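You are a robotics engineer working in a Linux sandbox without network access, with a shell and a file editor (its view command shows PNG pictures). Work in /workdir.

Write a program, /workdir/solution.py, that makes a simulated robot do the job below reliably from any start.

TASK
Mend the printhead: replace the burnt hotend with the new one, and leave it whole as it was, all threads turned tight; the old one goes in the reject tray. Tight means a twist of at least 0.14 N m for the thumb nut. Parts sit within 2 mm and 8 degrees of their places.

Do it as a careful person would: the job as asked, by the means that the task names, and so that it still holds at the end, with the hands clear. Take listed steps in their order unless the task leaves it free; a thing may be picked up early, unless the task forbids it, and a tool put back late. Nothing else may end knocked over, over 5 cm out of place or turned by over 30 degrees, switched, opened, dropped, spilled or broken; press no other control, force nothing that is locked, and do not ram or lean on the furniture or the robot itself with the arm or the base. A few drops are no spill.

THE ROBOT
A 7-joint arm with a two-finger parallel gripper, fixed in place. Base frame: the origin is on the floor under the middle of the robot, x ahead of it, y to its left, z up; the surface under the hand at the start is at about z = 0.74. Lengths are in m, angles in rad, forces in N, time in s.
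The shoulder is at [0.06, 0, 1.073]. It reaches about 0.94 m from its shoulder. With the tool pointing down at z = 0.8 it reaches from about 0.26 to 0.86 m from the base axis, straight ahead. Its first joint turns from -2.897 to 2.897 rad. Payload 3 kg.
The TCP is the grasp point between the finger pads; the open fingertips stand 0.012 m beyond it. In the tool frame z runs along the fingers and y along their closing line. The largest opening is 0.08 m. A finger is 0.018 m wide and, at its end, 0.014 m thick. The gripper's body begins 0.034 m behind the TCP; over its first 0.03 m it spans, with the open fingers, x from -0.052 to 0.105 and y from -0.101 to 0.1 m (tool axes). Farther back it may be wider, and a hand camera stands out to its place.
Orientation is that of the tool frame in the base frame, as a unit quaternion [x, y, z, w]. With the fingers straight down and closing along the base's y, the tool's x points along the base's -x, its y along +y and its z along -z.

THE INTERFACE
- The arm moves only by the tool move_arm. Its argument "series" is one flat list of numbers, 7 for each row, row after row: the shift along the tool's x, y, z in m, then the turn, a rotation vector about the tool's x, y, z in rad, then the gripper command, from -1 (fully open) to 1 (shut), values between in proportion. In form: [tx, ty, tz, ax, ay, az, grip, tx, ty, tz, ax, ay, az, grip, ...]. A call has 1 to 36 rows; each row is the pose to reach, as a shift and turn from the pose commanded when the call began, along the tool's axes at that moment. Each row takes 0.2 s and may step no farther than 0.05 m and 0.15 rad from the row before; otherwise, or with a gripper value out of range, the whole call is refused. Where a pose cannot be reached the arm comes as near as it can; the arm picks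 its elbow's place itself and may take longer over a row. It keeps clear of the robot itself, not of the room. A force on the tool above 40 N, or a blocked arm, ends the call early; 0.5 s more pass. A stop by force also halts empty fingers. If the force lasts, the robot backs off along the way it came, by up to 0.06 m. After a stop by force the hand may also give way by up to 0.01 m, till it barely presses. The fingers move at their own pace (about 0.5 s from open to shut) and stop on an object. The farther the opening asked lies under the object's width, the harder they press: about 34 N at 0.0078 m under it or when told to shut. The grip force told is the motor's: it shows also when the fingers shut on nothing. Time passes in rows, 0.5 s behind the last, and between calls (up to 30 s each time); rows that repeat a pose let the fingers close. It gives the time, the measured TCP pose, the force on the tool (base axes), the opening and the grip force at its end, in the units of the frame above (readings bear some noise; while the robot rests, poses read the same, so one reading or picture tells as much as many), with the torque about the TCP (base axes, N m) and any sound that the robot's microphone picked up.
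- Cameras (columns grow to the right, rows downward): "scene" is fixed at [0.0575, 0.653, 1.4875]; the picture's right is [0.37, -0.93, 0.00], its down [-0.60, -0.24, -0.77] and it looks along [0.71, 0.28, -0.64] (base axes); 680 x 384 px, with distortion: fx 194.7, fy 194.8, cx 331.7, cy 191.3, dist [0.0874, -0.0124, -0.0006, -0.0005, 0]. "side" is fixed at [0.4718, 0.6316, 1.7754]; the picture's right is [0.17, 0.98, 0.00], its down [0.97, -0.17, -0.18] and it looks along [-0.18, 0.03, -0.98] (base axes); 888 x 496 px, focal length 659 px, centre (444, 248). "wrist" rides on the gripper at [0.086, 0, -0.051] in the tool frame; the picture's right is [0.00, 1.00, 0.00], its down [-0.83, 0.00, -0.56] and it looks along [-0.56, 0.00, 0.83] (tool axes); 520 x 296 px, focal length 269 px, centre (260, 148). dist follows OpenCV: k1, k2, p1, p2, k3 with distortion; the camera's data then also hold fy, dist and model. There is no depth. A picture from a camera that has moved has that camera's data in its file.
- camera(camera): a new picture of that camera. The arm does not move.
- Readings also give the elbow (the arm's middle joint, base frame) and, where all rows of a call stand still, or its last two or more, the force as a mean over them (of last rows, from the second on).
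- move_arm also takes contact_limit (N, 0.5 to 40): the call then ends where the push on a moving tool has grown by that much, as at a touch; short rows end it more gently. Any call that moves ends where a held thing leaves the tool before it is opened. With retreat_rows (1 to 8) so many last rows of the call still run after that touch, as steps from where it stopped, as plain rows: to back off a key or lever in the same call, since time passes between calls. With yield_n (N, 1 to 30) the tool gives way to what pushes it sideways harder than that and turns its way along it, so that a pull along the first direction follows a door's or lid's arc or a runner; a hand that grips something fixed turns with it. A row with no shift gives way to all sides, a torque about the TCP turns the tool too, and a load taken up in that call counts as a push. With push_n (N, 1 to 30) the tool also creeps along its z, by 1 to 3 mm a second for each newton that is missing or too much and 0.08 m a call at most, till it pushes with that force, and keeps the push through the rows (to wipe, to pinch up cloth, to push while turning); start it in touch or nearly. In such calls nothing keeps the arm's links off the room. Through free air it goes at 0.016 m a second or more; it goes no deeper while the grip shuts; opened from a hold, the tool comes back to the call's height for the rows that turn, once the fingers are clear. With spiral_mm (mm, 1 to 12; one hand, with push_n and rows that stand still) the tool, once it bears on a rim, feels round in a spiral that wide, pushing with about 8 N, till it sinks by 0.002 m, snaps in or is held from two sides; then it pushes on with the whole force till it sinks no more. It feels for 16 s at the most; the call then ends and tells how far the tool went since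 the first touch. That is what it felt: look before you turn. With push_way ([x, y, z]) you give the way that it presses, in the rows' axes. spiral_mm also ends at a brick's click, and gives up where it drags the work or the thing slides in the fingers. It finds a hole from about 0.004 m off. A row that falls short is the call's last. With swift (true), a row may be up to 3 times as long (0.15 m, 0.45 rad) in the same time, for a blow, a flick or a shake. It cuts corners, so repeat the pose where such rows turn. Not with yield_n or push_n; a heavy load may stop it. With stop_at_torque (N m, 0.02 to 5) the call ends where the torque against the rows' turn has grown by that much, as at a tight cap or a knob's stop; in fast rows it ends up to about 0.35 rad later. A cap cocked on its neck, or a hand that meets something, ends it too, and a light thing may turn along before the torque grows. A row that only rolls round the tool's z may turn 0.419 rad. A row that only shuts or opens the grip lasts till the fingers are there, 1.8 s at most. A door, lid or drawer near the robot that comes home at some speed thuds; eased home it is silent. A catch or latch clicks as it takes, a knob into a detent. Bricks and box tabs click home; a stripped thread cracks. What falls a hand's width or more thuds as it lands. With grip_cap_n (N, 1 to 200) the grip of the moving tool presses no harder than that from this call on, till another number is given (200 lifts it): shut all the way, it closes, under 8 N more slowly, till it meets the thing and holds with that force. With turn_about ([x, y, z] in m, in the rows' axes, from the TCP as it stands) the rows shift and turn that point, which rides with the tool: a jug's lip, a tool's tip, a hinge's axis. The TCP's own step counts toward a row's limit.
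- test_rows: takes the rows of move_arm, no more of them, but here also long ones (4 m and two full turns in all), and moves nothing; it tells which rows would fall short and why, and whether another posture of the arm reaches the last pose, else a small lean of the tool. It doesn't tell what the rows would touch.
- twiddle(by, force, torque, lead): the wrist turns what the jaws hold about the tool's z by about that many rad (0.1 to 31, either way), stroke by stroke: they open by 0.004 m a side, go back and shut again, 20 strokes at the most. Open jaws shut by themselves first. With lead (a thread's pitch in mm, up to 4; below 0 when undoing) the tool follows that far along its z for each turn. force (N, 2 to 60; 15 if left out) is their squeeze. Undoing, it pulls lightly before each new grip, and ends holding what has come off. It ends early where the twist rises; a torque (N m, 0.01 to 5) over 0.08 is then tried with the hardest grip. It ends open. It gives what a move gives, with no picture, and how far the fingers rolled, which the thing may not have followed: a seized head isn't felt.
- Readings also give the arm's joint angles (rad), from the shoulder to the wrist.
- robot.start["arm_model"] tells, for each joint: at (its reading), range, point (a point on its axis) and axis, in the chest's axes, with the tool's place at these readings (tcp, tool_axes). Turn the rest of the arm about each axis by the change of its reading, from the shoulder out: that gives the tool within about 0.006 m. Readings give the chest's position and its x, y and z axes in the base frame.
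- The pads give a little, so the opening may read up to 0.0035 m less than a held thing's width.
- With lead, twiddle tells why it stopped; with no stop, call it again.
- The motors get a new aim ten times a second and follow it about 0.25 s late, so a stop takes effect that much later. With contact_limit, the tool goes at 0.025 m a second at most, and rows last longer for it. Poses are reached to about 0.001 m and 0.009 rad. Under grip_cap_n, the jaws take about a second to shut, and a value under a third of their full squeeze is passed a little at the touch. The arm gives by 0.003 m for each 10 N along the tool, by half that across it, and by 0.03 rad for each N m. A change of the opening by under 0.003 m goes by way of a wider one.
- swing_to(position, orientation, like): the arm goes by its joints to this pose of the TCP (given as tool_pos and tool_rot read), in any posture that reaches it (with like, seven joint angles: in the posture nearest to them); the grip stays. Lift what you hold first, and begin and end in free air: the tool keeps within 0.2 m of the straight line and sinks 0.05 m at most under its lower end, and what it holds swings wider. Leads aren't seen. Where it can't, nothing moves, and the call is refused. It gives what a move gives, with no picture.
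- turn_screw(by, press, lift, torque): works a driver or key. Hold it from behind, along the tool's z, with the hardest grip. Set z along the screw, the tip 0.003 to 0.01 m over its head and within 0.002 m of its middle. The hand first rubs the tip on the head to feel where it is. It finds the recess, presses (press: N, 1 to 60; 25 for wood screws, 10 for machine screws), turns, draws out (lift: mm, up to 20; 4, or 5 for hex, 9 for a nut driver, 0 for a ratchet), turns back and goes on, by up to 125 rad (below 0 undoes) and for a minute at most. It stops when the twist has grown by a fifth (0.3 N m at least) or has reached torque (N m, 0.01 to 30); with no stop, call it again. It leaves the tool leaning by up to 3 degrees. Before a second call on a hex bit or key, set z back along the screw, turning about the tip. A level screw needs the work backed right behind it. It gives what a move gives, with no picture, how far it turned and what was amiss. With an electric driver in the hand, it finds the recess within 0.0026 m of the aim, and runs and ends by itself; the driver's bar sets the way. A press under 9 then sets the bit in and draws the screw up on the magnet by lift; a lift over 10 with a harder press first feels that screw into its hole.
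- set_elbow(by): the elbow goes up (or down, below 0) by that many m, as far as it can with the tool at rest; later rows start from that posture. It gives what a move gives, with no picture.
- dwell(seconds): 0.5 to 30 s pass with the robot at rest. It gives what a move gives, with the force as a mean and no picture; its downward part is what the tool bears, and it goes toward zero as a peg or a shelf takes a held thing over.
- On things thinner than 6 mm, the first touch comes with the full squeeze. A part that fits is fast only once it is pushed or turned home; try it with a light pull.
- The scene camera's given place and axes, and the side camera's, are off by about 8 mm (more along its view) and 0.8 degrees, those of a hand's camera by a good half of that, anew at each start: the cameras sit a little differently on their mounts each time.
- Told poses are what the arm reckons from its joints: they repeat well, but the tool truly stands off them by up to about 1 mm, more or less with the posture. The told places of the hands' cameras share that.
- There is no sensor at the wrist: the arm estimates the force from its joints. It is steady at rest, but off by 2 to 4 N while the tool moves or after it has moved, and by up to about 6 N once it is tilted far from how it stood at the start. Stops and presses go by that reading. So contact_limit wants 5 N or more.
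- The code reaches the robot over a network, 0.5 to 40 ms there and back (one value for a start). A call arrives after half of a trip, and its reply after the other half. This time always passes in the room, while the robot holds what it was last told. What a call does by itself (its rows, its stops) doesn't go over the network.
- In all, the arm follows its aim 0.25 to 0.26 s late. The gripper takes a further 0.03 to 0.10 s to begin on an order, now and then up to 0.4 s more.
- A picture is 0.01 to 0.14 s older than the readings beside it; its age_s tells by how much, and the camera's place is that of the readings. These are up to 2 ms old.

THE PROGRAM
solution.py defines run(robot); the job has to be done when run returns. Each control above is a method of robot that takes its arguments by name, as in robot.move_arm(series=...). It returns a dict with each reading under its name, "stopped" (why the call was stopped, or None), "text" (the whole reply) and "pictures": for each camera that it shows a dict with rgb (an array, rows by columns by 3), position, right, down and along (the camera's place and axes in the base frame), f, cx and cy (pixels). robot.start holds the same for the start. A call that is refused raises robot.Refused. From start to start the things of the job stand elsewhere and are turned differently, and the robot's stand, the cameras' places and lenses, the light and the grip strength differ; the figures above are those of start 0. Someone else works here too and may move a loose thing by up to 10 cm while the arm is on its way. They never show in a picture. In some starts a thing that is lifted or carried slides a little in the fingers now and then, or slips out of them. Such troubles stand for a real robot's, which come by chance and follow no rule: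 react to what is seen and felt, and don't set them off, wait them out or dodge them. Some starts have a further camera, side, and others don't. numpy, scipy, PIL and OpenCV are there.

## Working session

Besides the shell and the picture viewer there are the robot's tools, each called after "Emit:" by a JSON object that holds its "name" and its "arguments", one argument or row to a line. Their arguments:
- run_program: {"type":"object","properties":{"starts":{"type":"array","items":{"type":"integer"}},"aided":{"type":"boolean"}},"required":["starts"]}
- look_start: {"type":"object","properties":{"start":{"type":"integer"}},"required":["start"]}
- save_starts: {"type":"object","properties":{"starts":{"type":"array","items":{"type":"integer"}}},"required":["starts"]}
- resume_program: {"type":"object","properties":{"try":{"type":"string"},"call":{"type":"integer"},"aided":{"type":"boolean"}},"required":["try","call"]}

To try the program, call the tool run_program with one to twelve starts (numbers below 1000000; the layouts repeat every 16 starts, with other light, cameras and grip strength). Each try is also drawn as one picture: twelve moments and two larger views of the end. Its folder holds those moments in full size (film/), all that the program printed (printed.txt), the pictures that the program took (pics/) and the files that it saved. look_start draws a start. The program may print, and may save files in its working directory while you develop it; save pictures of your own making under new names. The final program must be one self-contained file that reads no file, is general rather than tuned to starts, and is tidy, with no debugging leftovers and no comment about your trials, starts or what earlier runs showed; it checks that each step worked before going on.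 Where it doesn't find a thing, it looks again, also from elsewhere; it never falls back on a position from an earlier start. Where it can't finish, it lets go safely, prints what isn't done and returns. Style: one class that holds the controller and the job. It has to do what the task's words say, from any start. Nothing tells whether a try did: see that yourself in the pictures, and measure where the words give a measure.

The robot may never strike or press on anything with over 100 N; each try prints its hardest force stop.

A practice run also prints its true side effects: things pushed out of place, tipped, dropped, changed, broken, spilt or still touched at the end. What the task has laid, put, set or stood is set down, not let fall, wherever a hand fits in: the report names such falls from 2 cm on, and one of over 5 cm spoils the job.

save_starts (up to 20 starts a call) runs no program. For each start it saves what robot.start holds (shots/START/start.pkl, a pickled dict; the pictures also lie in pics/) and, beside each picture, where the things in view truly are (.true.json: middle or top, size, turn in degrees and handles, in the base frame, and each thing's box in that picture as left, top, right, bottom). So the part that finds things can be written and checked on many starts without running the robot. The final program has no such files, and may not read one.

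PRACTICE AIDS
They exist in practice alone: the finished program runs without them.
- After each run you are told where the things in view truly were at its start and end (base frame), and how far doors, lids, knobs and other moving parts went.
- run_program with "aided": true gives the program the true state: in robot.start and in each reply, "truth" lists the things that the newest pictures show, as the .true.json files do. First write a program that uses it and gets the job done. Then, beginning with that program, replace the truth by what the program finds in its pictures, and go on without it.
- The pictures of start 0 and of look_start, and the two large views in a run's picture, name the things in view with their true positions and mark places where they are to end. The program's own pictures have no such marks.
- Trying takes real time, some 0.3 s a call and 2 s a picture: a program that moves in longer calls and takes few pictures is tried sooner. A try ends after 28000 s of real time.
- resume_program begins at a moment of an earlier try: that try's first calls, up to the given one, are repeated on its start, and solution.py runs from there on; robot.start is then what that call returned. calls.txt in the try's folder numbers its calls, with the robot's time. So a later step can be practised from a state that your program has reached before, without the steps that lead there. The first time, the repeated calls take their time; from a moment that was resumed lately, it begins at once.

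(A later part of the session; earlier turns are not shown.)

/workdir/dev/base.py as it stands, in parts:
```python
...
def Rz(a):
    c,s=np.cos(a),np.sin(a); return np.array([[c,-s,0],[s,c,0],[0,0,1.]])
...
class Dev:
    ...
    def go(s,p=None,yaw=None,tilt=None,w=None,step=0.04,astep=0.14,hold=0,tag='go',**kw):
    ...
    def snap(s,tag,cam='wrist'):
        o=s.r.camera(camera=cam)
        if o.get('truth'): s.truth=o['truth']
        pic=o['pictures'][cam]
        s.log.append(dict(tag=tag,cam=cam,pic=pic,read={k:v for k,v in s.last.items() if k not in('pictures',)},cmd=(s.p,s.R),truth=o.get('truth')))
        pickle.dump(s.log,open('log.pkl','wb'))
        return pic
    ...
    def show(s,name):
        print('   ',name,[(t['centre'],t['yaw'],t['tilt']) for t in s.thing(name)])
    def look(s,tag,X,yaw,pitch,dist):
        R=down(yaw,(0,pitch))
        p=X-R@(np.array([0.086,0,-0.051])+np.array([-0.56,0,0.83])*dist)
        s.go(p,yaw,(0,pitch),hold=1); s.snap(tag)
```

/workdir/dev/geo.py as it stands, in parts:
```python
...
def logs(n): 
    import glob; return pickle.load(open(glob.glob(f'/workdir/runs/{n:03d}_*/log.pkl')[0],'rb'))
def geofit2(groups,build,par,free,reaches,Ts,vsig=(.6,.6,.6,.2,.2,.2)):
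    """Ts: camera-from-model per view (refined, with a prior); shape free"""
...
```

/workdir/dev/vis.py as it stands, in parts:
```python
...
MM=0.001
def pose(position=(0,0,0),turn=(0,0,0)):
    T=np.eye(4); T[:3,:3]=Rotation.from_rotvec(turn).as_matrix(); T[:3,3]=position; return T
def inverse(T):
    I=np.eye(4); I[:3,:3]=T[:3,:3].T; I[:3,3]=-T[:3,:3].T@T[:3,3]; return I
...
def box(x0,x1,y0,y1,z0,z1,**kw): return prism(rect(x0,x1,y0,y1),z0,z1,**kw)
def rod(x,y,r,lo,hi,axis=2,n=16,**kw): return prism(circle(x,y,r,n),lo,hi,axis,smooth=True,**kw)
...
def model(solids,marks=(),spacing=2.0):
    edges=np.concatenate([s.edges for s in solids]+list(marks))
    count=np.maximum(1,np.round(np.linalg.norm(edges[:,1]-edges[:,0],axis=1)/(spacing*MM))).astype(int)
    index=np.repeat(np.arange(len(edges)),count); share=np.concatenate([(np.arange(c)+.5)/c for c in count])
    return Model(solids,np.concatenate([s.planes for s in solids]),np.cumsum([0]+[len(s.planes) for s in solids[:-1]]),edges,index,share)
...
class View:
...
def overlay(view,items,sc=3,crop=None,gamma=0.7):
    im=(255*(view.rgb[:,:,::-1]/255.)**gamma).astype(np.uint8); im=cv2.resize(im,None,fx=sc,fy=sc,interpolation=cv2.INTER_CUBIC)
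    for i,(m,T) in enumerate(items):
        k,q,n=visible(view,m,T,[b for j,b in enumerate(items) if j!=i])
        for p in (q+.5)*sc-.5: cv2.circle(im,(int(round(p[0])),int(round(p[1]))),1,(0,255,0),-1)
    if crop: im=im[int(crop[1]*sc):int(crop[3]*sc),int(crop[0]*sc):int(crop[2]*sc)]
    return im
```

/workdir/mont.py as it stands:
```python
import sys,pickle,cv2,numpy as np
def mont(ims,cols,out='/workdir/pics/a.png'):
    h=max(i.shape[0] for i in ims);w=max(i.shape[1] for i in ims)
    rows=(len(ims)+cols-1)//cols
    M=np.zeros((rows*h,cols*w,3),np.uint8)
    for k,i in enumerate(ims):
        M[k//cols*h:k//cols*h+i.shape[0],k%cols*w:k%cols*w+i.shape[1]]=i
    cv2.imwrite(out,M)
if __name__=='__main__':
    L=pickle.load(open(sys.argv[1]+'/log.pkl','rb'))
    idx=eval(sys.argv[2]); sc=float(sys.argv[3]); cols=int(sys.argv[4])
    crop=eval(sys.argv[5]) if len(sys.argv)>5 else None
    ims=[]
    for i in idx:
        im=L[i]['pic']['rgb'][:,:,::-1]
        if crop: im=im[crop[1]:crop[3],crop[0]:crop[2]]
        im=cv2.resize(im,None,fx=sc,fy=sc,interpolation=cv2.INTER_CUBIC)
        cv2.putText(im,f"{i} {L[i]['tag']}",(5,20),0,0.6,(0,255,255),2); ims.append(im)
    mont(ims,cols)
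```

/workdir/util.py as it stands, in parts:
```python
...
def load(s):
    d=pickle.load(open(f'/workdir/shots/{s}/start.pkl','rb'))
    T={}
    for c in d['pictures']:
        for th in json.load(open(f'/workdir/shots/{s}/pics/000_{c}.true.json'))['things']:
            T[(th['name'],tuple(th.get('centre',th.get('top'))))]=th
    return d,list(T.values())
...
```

View /workdir/start0/pics/000_side.png

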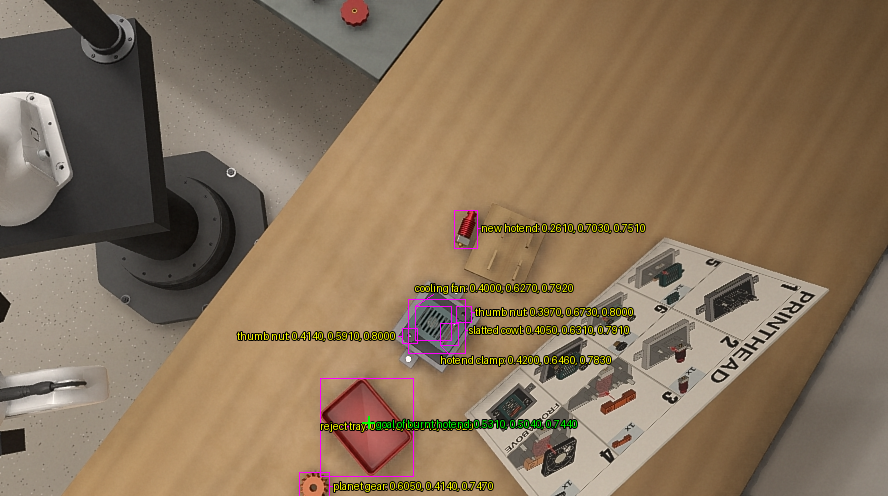

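```bash
cd /workdir; python3 mont.py runs/007_start7 "[4,5,6,7]" 3 2 "(130,30,390,270)"
```

```text
(no output)
```

View /workdir/pics/a.png

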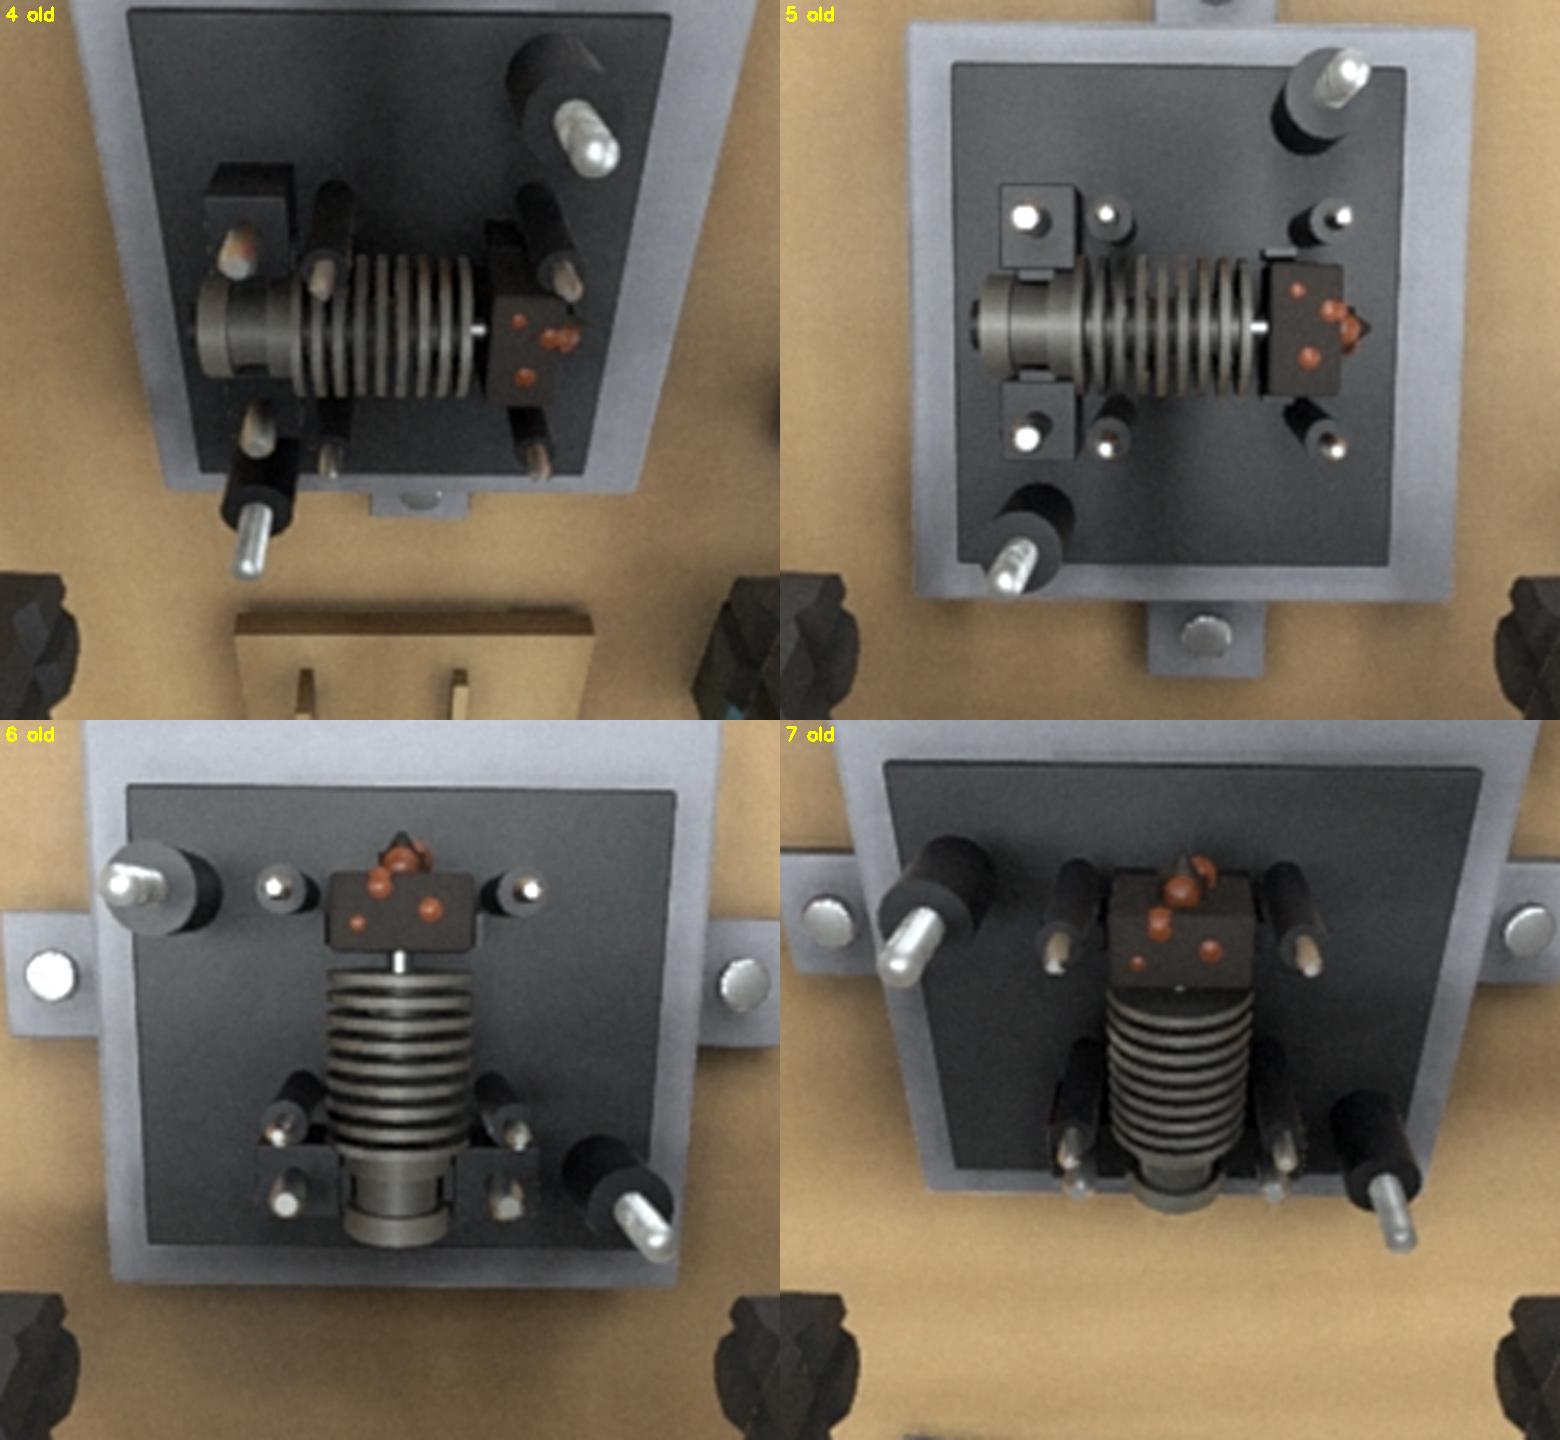

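```bash
cd /workdir; sed -n 138,175p runs/007_start7/calls.txt; ls runs/007_start7; cat runs/007_start7/printed.txt; python3 - <<'E'
import pickle
L=pickle.load(open('runs/007_start7/log.pkl','rb'))
T={}
for l in L:
    t=l['truth']
    if t:
        for th in (t['things'] if isinstance(t,dict) else t): T[(th['name'],round(th.get('centre',[0])[0],1))]=th
for k,v in T.items(): print({a:b for a,b in v.items() if a not in('box',)})
E
```

```text
138 229.3 s camera
139 230.6 s move_arm
140 230.6 s camera
141 233.6 s move_arm
142 234.6 s move_arm
143 237.6 s move_arm
144 237.6 s camera
145 238.6 s move_arm
146 240.3 s move_arm
147 240.3 s camera
148 242.2 s move_arm
149 242.2 s camera
150 244.1 s move_arm
151 245.6 s move_arm
152 247.5 s move_arm
153 248.8 s move_arm
154 249.7 s move_arm
155 249.7 s camera
156 251.6 s move_arm
157 252.5 s move_arm
158 252.5 s camera
159 254.2 s move_arm
160 254.2 s camera
161 257.3 s move_arm
162 257.3 s camera
163 258.7 s move_arm
164 258.7 s camera
165 259.9 s move_arm
166 265.0 s move_arm
167 266.4 s move_arm
168 266.4 s camera
169 267.4 s move_arm
170 268.5 s move_arm
171 268.5 s camera
172 269.6 s move_arm
173 269.6 s camera
174 270.5 s move_arm
175 270.5 s camera
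calls.txt
film
film.png
log.pkl
moves.txt
pics
printed.txt
solution.py
    hotend clamp [([0.754, 0.01, 0.843], -90.0, 0)]
    hotend clamp [([0.602, 0.219, 0.844], -90.0, 1)]
    hotend clamp [([0.601, 0.219, 0.746], -90.0, 0)]
    burnt hotend [([0.733, 0.01, 0.776], -90.0, 0)]
    burnt hotend [([0.733, 0.01, 0.776], -90.0, 0)]
{'name': 'new hotend', 'centre': [0.619, 0.045, 0.751], 'size': [0.022, 0.062, 0.022], 'yaw': 120.0, 'tilt': 0, 'foot_top_z': [0.74, 0.762]}
{'name': 'hotend clamp', 'centre': [0.754, 0.01, 0.843], 'size': [0.044, 0.012, 0.013], 'yaw': -90.0, 'tilt': 0, 'foot_top_z': [0.837, 0.85]}
{'name': 'cooling fan', 'centre': [0.521, 0.138, 0.745], 'size': [0.04, 0.04, 0.01], 'yaw': -90.0, 'tilt': 0, 'foot_top_z': [0.74, 0.75]}
{'name': 'slatted cowl', 'centre': [0.604, 0.139, 0.749], 'size': [0.085, 0.074, 0.019], 'yaw': -90.0, 'tilt': 0, 'foot_top_z': [0.74, 0.759]}
{'name': 'thumb nut', 'centre': [0.541, 0.029, 0.754], 'size': [0.022, 0.022, 0.029], 'yaw': -163.0, 'tilt': 0, 'foot_top_z': [0.74, 0.769]}
{'name': 'burnt hotend', 'centre': [0.733, 0.01, 0.776], 'size': [0.022, 0.062, 0.022], 'yaw': -90.0, 'tilt': 0, 'foot_top_z': [0.765, 0.787]}
{'name': 'head tray', 'top': [0.667, -0.138, 0.744], 'size': [0.114, 0.079], 'yaw': -21.0}
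{'name': 'reject tray', 'centre': [0.667, -0.138, 0.752], 'size': [0.12, 0.085, 0.025], 'yaw': -21.0, 'tilt': 0, 'foot_top_z': [0.74, 0.765]}
{'name': 'hotend rest', 'centre': [0.725, 0.18, 0.752], 'size': [0.116, 0.096, 0.024], 'yaw': -90.0, 'tilt': 0, 'foot_top_z': [0.74, 0.764]}
{'name': 'printhead leaflet', 'centre': [1.044, 0.105, 0.873], 'size': [0.42, 0.193, 0.265], 'yaw': -106.0, 'tilt': 0, 'foot_top_z': [0.74, 1.005]}
{'name': 'planet gear', 'centre': [0.735, -0.36, 0.747], 'size': [0.042, 0.042, 0.014], 'yaw': -73.0, 'tilt': 0, 'foot_top_z': [0.74, 0.754]}
{'name': 'ring gear', 'centre': [0.86, -0.365, 0.747], 'size': [0.124, 0.124, 0.014], 'yaw': -90.0, 'tilt': 0, 'foot_top_z': [0.74, 0.754]}
{'name': 'hotend clamp', 'centre': [0.601, 0.219, 0.746], 'size': [0.044, 0.012, 0.013], 'yaw': -90.0, 'tilt': 0, 'foot_top_z': [0.74, 0.753]}
{'name': 'levelling knob', 'centre': [0.315, 0.442, 0.747], 'size': [0.047, 0.047, 0.014], 'yaw': 0.0, 'tilt': 0, 'foot_top_z': [0.74, 0.754]}
{'name': 'levelling knob', 'centre': [0.23, 0.442, 0.747], 'size': [0.047, 0.047, 0.014], 'yaw': 0.0, 'tilt': 0, 'foot_top_z': [0.74, 0.754]}
```

```bash
cd /workdir; cat > dev/e6.py <<'E'
def run(robot):
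    d=Dev(robot)
    yaw=-np.pi/2; C=np.array([0.7330,0.0103,0])
    H=lambda x,y,z: C+Rz(yaw)@np.array([x,y,z])
    psi=yaw+np.pi/2
    X=H(0,0,0.775)
    d.go(H(0,-0.005,0.82),psi,(0,0),w=0.032,hold=2)
    o=d.go(H(0,-0.005,0.785),step=0.004,hold=1,contact_limit=5); d.snap('touch')
    o=d.go(w=0.0,hold=1,grip_cap_n=20); d.snap('grip')
    if not 0.0195<o['width']<0.0232: print('bad width',o['width']); return
    o=d.go(H(0,-0.005,0.81),step=0.005,hold=1,contact_limit=10)
    if o['stopped']: print(o['stopped']); return
    d.go(H(0,-0.005,0.86),step=0.02,hold=1); d.snap('up'); d.show('burnt hotend')
    T=[0.667,-0.138]
    d.go([T[0],T[1],0.86]); d.snap('tray')
    d.go([T[0],T[1],0.775],step=0.02)
    d.go([T[0],T[1],0.745],contact_limit=5,step=0.002)
    d.go(w=0.035,hold=1)
    d.go([T[0],T[1],0.86]); d.snap('tray'); d.show('burnt hotend')
    d.go(H(0,0,0.86),w=0.08)
    for a,pt,ds in((0,0,0.13),(0,0.4,0.125),(0.8,0,0.13),(1.57,0,0.13),(1.57,0.5,0.13),(1.57,-0.3,0.135),(2.3,0,0.13),(3.14,0,0.13),(3.14,0.4,0.135)):
        d.look('empty',X,psi+a,pt,ds)
    d.go(H(0,0,0.86),psi+1.57,(0,0))
E
cat dev/base.py dev/e6.py > solution.py
```

```text
(no output)
```

Emit:
{"name": "resume_program", "arguments": {
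  "try": "007_start7",
  "call": 164,
  "aided": true
}}

```text
start 7: the program ran to its end; ended at 294 s after 35 calls; force stops 0; side effects: none; picture: runs/008_start7/film.png
truly, at the start (base frame, m): new hotend middle [0.619, 0.045, 0.751], turned 120.0 degrees; hotend clamp middle [0.754, 0.01, 0.783], turned -90.0 degrees; cooling fan middle [0.726, 0.01, 0.792], turned -90.0 degrees; slatted cowl middle [0.733, 0.01, 0.791], turned -90.0 degrees; thumb nut middle [0.756, 0.045, 0.8], turned -90.0 degrees; thumb nut middle [0.71, -0.025, 0.8], turned -90.0 degrees; burnt hotend middle [0.732, 0.01, 0.776], turned -90.0 degrees; head tray top [0.667, -0.138, 0.744], turned -21.0 degrees; levelling knob middle [0.315, 0.362, 0.747], turned 0.0 degrees; levelling knob middle [0.315, 0.442, 0.747], turned 0.0 degrees; rail wheel middle [0.37, 0.518, 0.745], turned 0.0 degrees; levelling knob middle [0.23, 0.362, 0.747], turned 0.0 degrees; rail wheel middle [0.315, 0.518, 0.745], turned 0.0 degrees; levelling knob middle [0.23, 0.442, 0.747], turned 0.0 degrees; rail wheel middle [0.26, 0.518, 0.745], turned 0.0 degrees; tall bed spacer middle [0.358, 0.58, 0.749], turned 0.0 degrees
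truly, at the end (base frame, m): new hotend middle [0.619, 0.045, 0.751], turned 120.0 degrees; hotend clamp middle [0.601, 0.219, 0.746], turned -90.0 degrees; cooling fan middle [0.521, 0.138, 0.745], turned -90.0 degrees; slatted cowl middle [0.604, 0.139, 0.749], turned -90.0 degrees; thumb nut middle [0.542, -0.03, 0.754], turned -133.0 degrees; thumb nut middle [0.541, 0.029, 0.754], turned -163.0 degrees; burnt hotend middle [0.672, -0.141, 0.755], turned -90.0 degrees; head tray top [0.667, -0.138, 0.744], turned -21.0 degrees; reject tray middle [0.667, -0.138, 0.752], turned -21.0 degrees; hotend rest middle [0.725, 0.18, 0.752], turned -90.0 degrees; planet gear middle [0.72, -0.285, 0.747], turned -56.0 degrees; printhead leaflet middle [1.044, 0.105, 0.873], turned -106.0 degrees; planet gear middle [0.735, -0.36, 0.747], turned -73.0 degrees; ring gear middle [0.86, -0.365, 0.747], turned -90.0 degrees
    burnt hotend [([0.732, 0.01, 0.851], -90.0, 0)]
    burnt hotend [([0.672, -0.141, 0.755], -90.0, 15)]
```

```bash
cd /workdir; cut -c1-200 runs/008_start7/moves.txt | head -14; python3 mont.py runs/008_start7 "[5,6,8,9,10,12]" 2.6 3 "(150,30,370,270)"
```

```text
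go t 259.8 [0.7278, 0.01, 0.8196] F [-0.5, 1.8, 0.1] M [-0.28, -0.21, -0.06] w 0.0646 0.1 j7 0.01 ['mean force: [-0.78, 1.62, 0.28]']
go t 262.9 [0.7284, 0.0102, 0.785] F [-1.1, 1.1, 0.2] M [0.01, -0.09, 0.0] w 0.0346 0.1 j7 0.01 []
go t 264.4 [0.7284, 0.0104, 0.785] F [-0.9, 0.7, 0.5] M [-0.04, -0.14, -0.03] w 0.0209 19.2 j7 0.01 ['mean force: [-1.08, 0.85, 0.27]']
go t 266.1 [0.7278, 0.0105, 0.8093] F [-1.3, 0.7, -0.8] M [-0.09, -0.17, 0.14] w 0.0209 19.0 j7 0.01 []
go t 267.4 [0.728, 0.0105, 0.8596] F [-0.8, 1.2, -1.0] M [-0.18, 0.04, 0.0] w 0.0209 19.1 j7 0.01 []
go t 269.0 [0.6671, -0.139, 0.8593] F [-0.7, 0.3, -2.0] M [-0.28, 0.04, 0.1] w 0.0209 19.2 j7 -0.248 []
go t 270.5 [0.6679, -0.1378, 0.7742] F [-1.1, 1.0, -0.8] M [-0.34, -0.08, -0.05] w 0.0209 19.1 j7 -0.25 []
go t 272.4 [0.6681, -0.1379, 0.7642] F [-1.4, 2.3, 0.9] M [-0.54, 0.0, 0.01] w 0.0209 18.8 j7 -0.251 ["stopped in row 7: the force on the tool changed by as much as was asked; the commanded pose now l
go t 273.6 [0.6673, -0.138, 0.7641] F [-2.3, 2.9, 1.1] M [-0.52, -0.19, 0.12] w 0.0349 0.1 j7 -0.251 ['mean force: [-1.98, 2.78, 1.02]']
go t 274.8 [0.6675, -0.1385, 0.86] F [-0.8, 1.5, -0.2] M [-0.18, -0.13, -0.02] w 0.0349 0.0 j7 -0.246 []
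go t 276.3 [0.7331, 0.0095, 0.8596] F [-0.9, 0.6, -0.9] M [-0.09, -0.12, 0.1] w 0.0799 0.1 j7 0.014 []
go t 277.2 [0.7462, 0.0104, 0.8319] F [-0.7, 1.4, 0.1] M [-0.31, -0.04, -0.06] w 0.0799 0.1 j7 0.012 []
go t 278.6 [0.7682, 0.01, 0.8177] F [-0.3, 1.3, 0.2] M [-0.24, -0.26, 0.1] w 0.0799 0.2 j7 0.01 []
go t 280.8 [0.7424, 0.0197, 0.832] F [-0.6, 1.1, -0.9] M [-0.18, -0.15, -0.07] w 0.0799 0.0 j7 -0.695 []
```

View /workdir/pics/a.png

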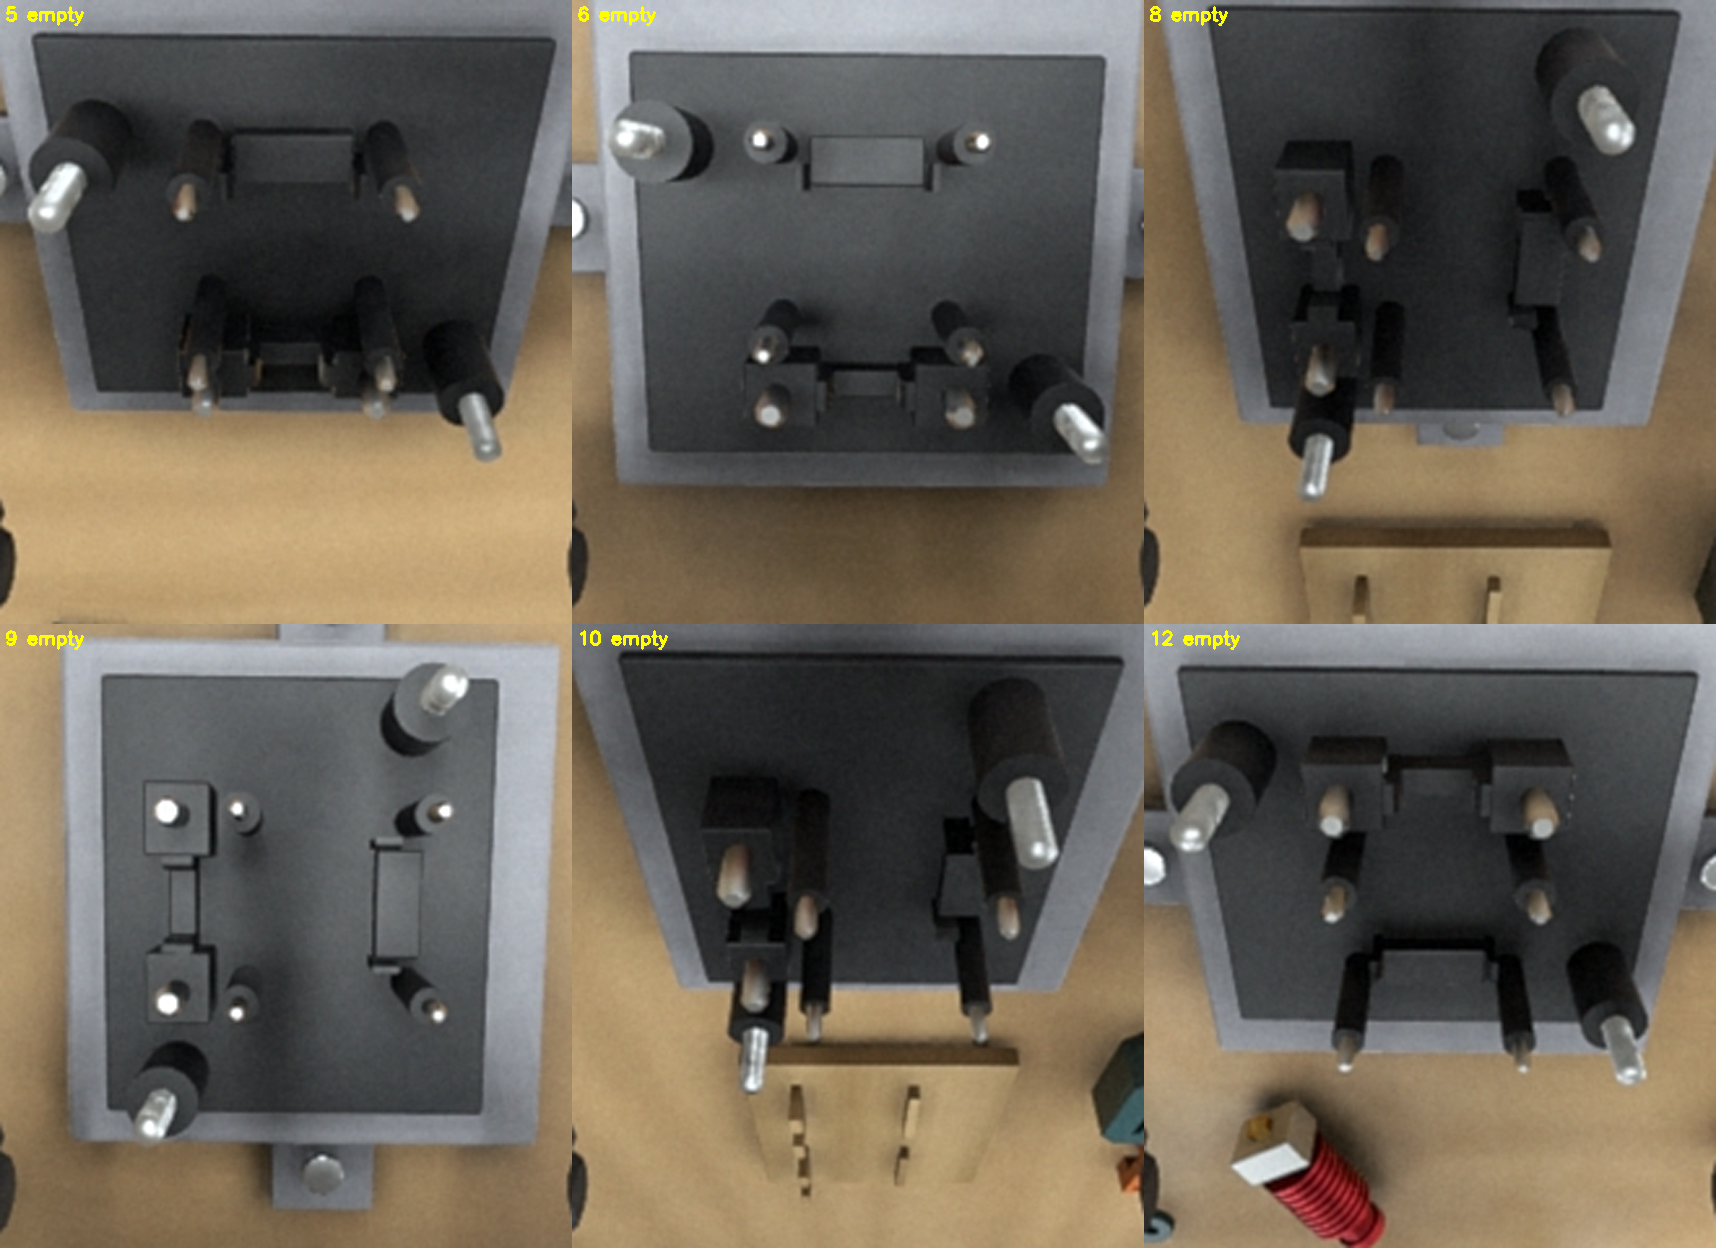

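```bash
cd /workdir; python3 - <<'E'
import sys; sys.path[:0]=['dev']
from geo import *
L=logs(8)
ims=[]
for i,c in ((5,(200,50,320,130)),(5,(200,125,320,205)),(12,(205,65,325,145)),(9,(190,75,310,155)),(6,(200,55,320,135)),(6,(200,135,320,215))):
    im=L[i]['pic']['rgb'][c[1]:c[3],c[0]:c[2],::-1].astype(float)
    im=np.clip(im/110,0,1)**0.7*255
    ims.append(cv2.resize(im.astype(np.uint8),None,fx=7,fy=7,interpolation=cv2.INTER_CUBIC))
mont(ims,2)
E
```

```text
(no output)
```

View /workdir/pics/a.png

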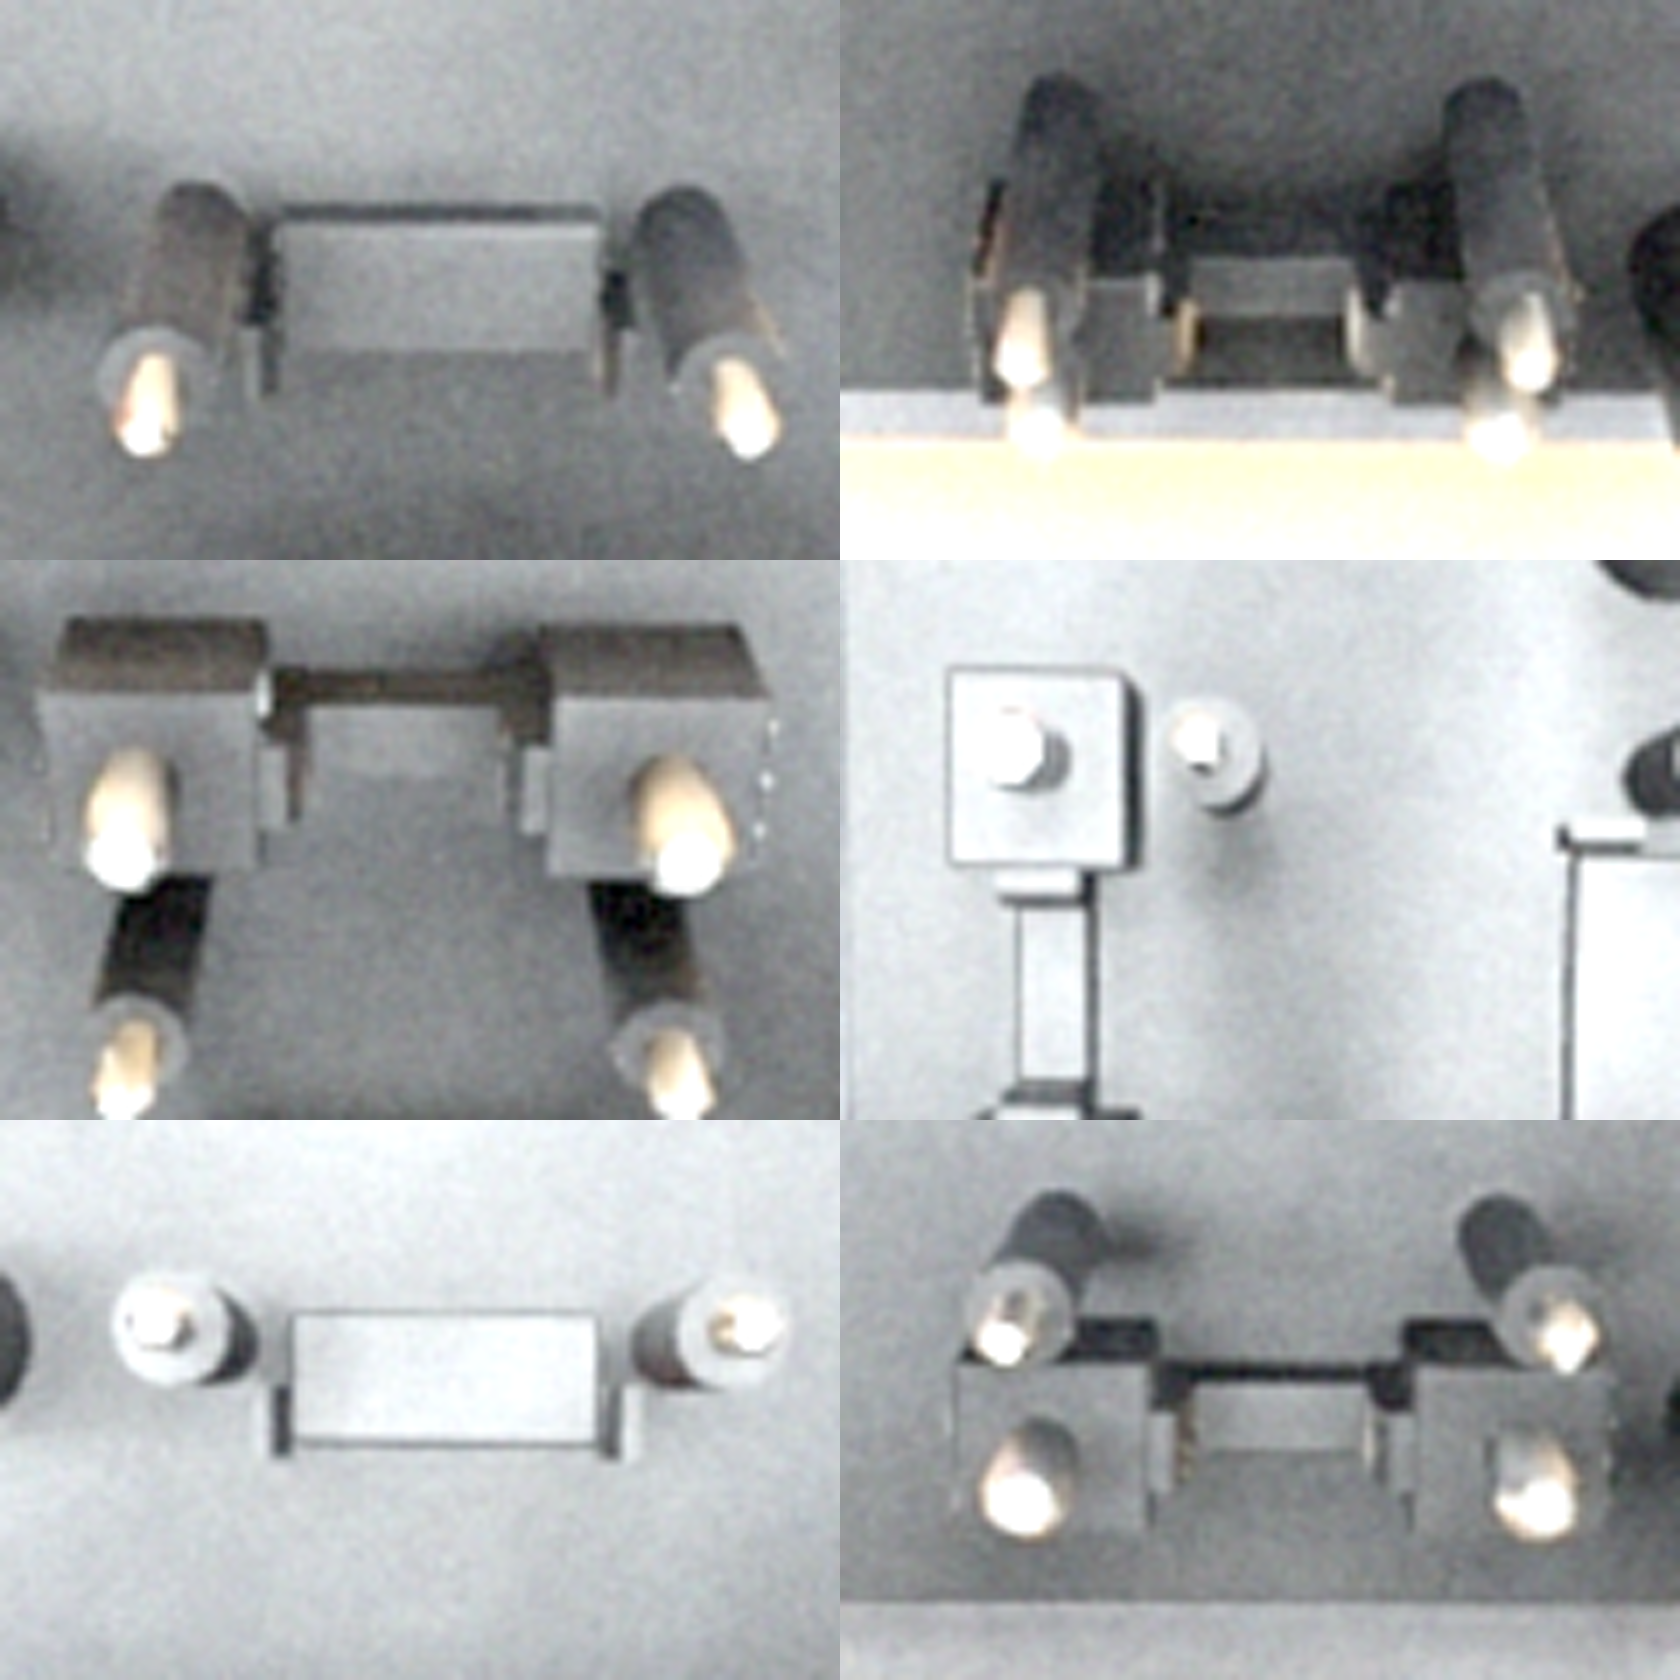

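```bash
cd /workdir/dev; cat > g3.py <<'E'
from geo import *
import g2
p2,_=pickle.load(open('g2.pkl','rb'))
par=dict(p2); par.update(wi=11,wo=12.5,wy0=-20,wy1=-15,wz=33,padx=10,pady0=-25,pady1=-16,padz=28,gi=7,gy0=18.6,gy1=23.6,gz=36,gfz=30)
def build(p,st):
    g=type('P',(),p); M=[]
    S=[box(-g.nx,g.nx,g.ny0,g.ny1,0,g.nz,rims=(False,True)),box(-g.px,g.px,g.py0,g.py1,g.nz,g.pz,rims=(True,True),sides=False),box(-g.tx,g.tx,g.ty0,g.ty1,0,g.tz,rims=(False,True),sides=False)]
    for s in(1,-1):
        S.append(rod(s*g.nutx,-s*g.sy,g.pr,g.pz,g.pz1,rims=(False,True)))
        S.append(rod(s*g.nutx,-s*g.sy,g.str,g.pz1,g.stz,rims=(False,False)))
    C=[(a*g.fpx,g.fy+b*g.fpx) for a in(1,-1) for b in(1,-1)]
    S+=[rod(*c,g.fpr,g.pz,g.fz0,rims=(False,True)) for c in C]
    S+=[rod(*c,g.fpin,g.fz0,g.fpz,rims=(False,False),n=12) for c in C]
    S+=[rod(s*g.khx,(g.ky0+g.ky1)/2,g.kpr,g.kz0,g.kpz,rims=(False,True),n=12) for s in(1,-1)]
    S+=[box(g.kin,g.kx,g.ky0,g.ky1,g.pz,g.kz0),box(-g.kx,-g.kin,g.ky0,g.ky1,g.pz,g.kz0)]
    S+=[box(g.wi,g.wo,g.wy0,g.wy1,g.pz,g.wz),box(-g.wo,-g.wi,g.wy0,g.wy1,g.pz,g.wz),box(-g.padx,g.padx,g.pady0,g.pady1,g.pz,g.padz)]
    S+=[box(g.gi,g.kin,g.gy0,g.gy1,g.pz,g.gz),box(-g.kin,-g.gi,g.gy0,g.gy1,g.pz,g.gz),box(-g.gi,g.gi,g.gy0,g.gy1,g.pz,g.gfz)]
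    return model(S,M,1.0)
if __name__=='__main__':
    L=logs(8); G=[(View(L[i]['pic']),'e') for i in range(5,14)]
    x,_=pickle.load(open('g1.pkl','rb')); H0=pose((0.7327,0.01,0.74),(0,0,-np.pi/2))@pose(x[6:9]*MM,np.radians(x[9:12])); D=pose(x[:3]*MM,np.radians(x[3:6]))
    free='wi wo wy0 wy1 wz padx pady0 pady1 padz gi gy0 gy1 gz gfz kin kx ky0 ky1 kz0 kpr kpz nz pz'.split()
    p,it=geofit2(G,build,par,free,[3,2,2,1.5,1.5,1.2],[inverse(v.T@D)@H0 for v,_ in G])
    pickle.dump((p,[i[2] for i in it]),open('g3.pkl','wb'))
    mont([overlay(it[i][0],[it[i][1:]],5,(180,50,350,220),0.4) for i in (0,1,4,7)],2)
E
time python3 g3.py
```

```text
med 0.264 view sd [0.13 0.06 0.13 0.03 0.02 0.02] mean [-0.14  0.04  0.06  0.   -0.   -0.01]
{'wi': 10.67, 'wo': 12.57, 'wy0': -19.99, 'wy1': -15.34, 'wz': 32.95, 'padx': 10.26, 'pady0': -24.76, 'pady1': -16.27, 'padz': 27.44, 'gi': 6.15, 'gy0': 18.55, 'gy1': 23.37, 'gz': 36.15, 'gfz': 29.52, 'kin': 8.94, 'kx': 21.76, 'ky0': 15.25, 'ky1': 26.76, 'kz0': 36.67, 'kpr': 1.63, 'kpz': 47.42, 'nz': 18.91, 'pz': 21.97}
real	0m3.045s
user	0m5.541s
sys	0m0.277s
```

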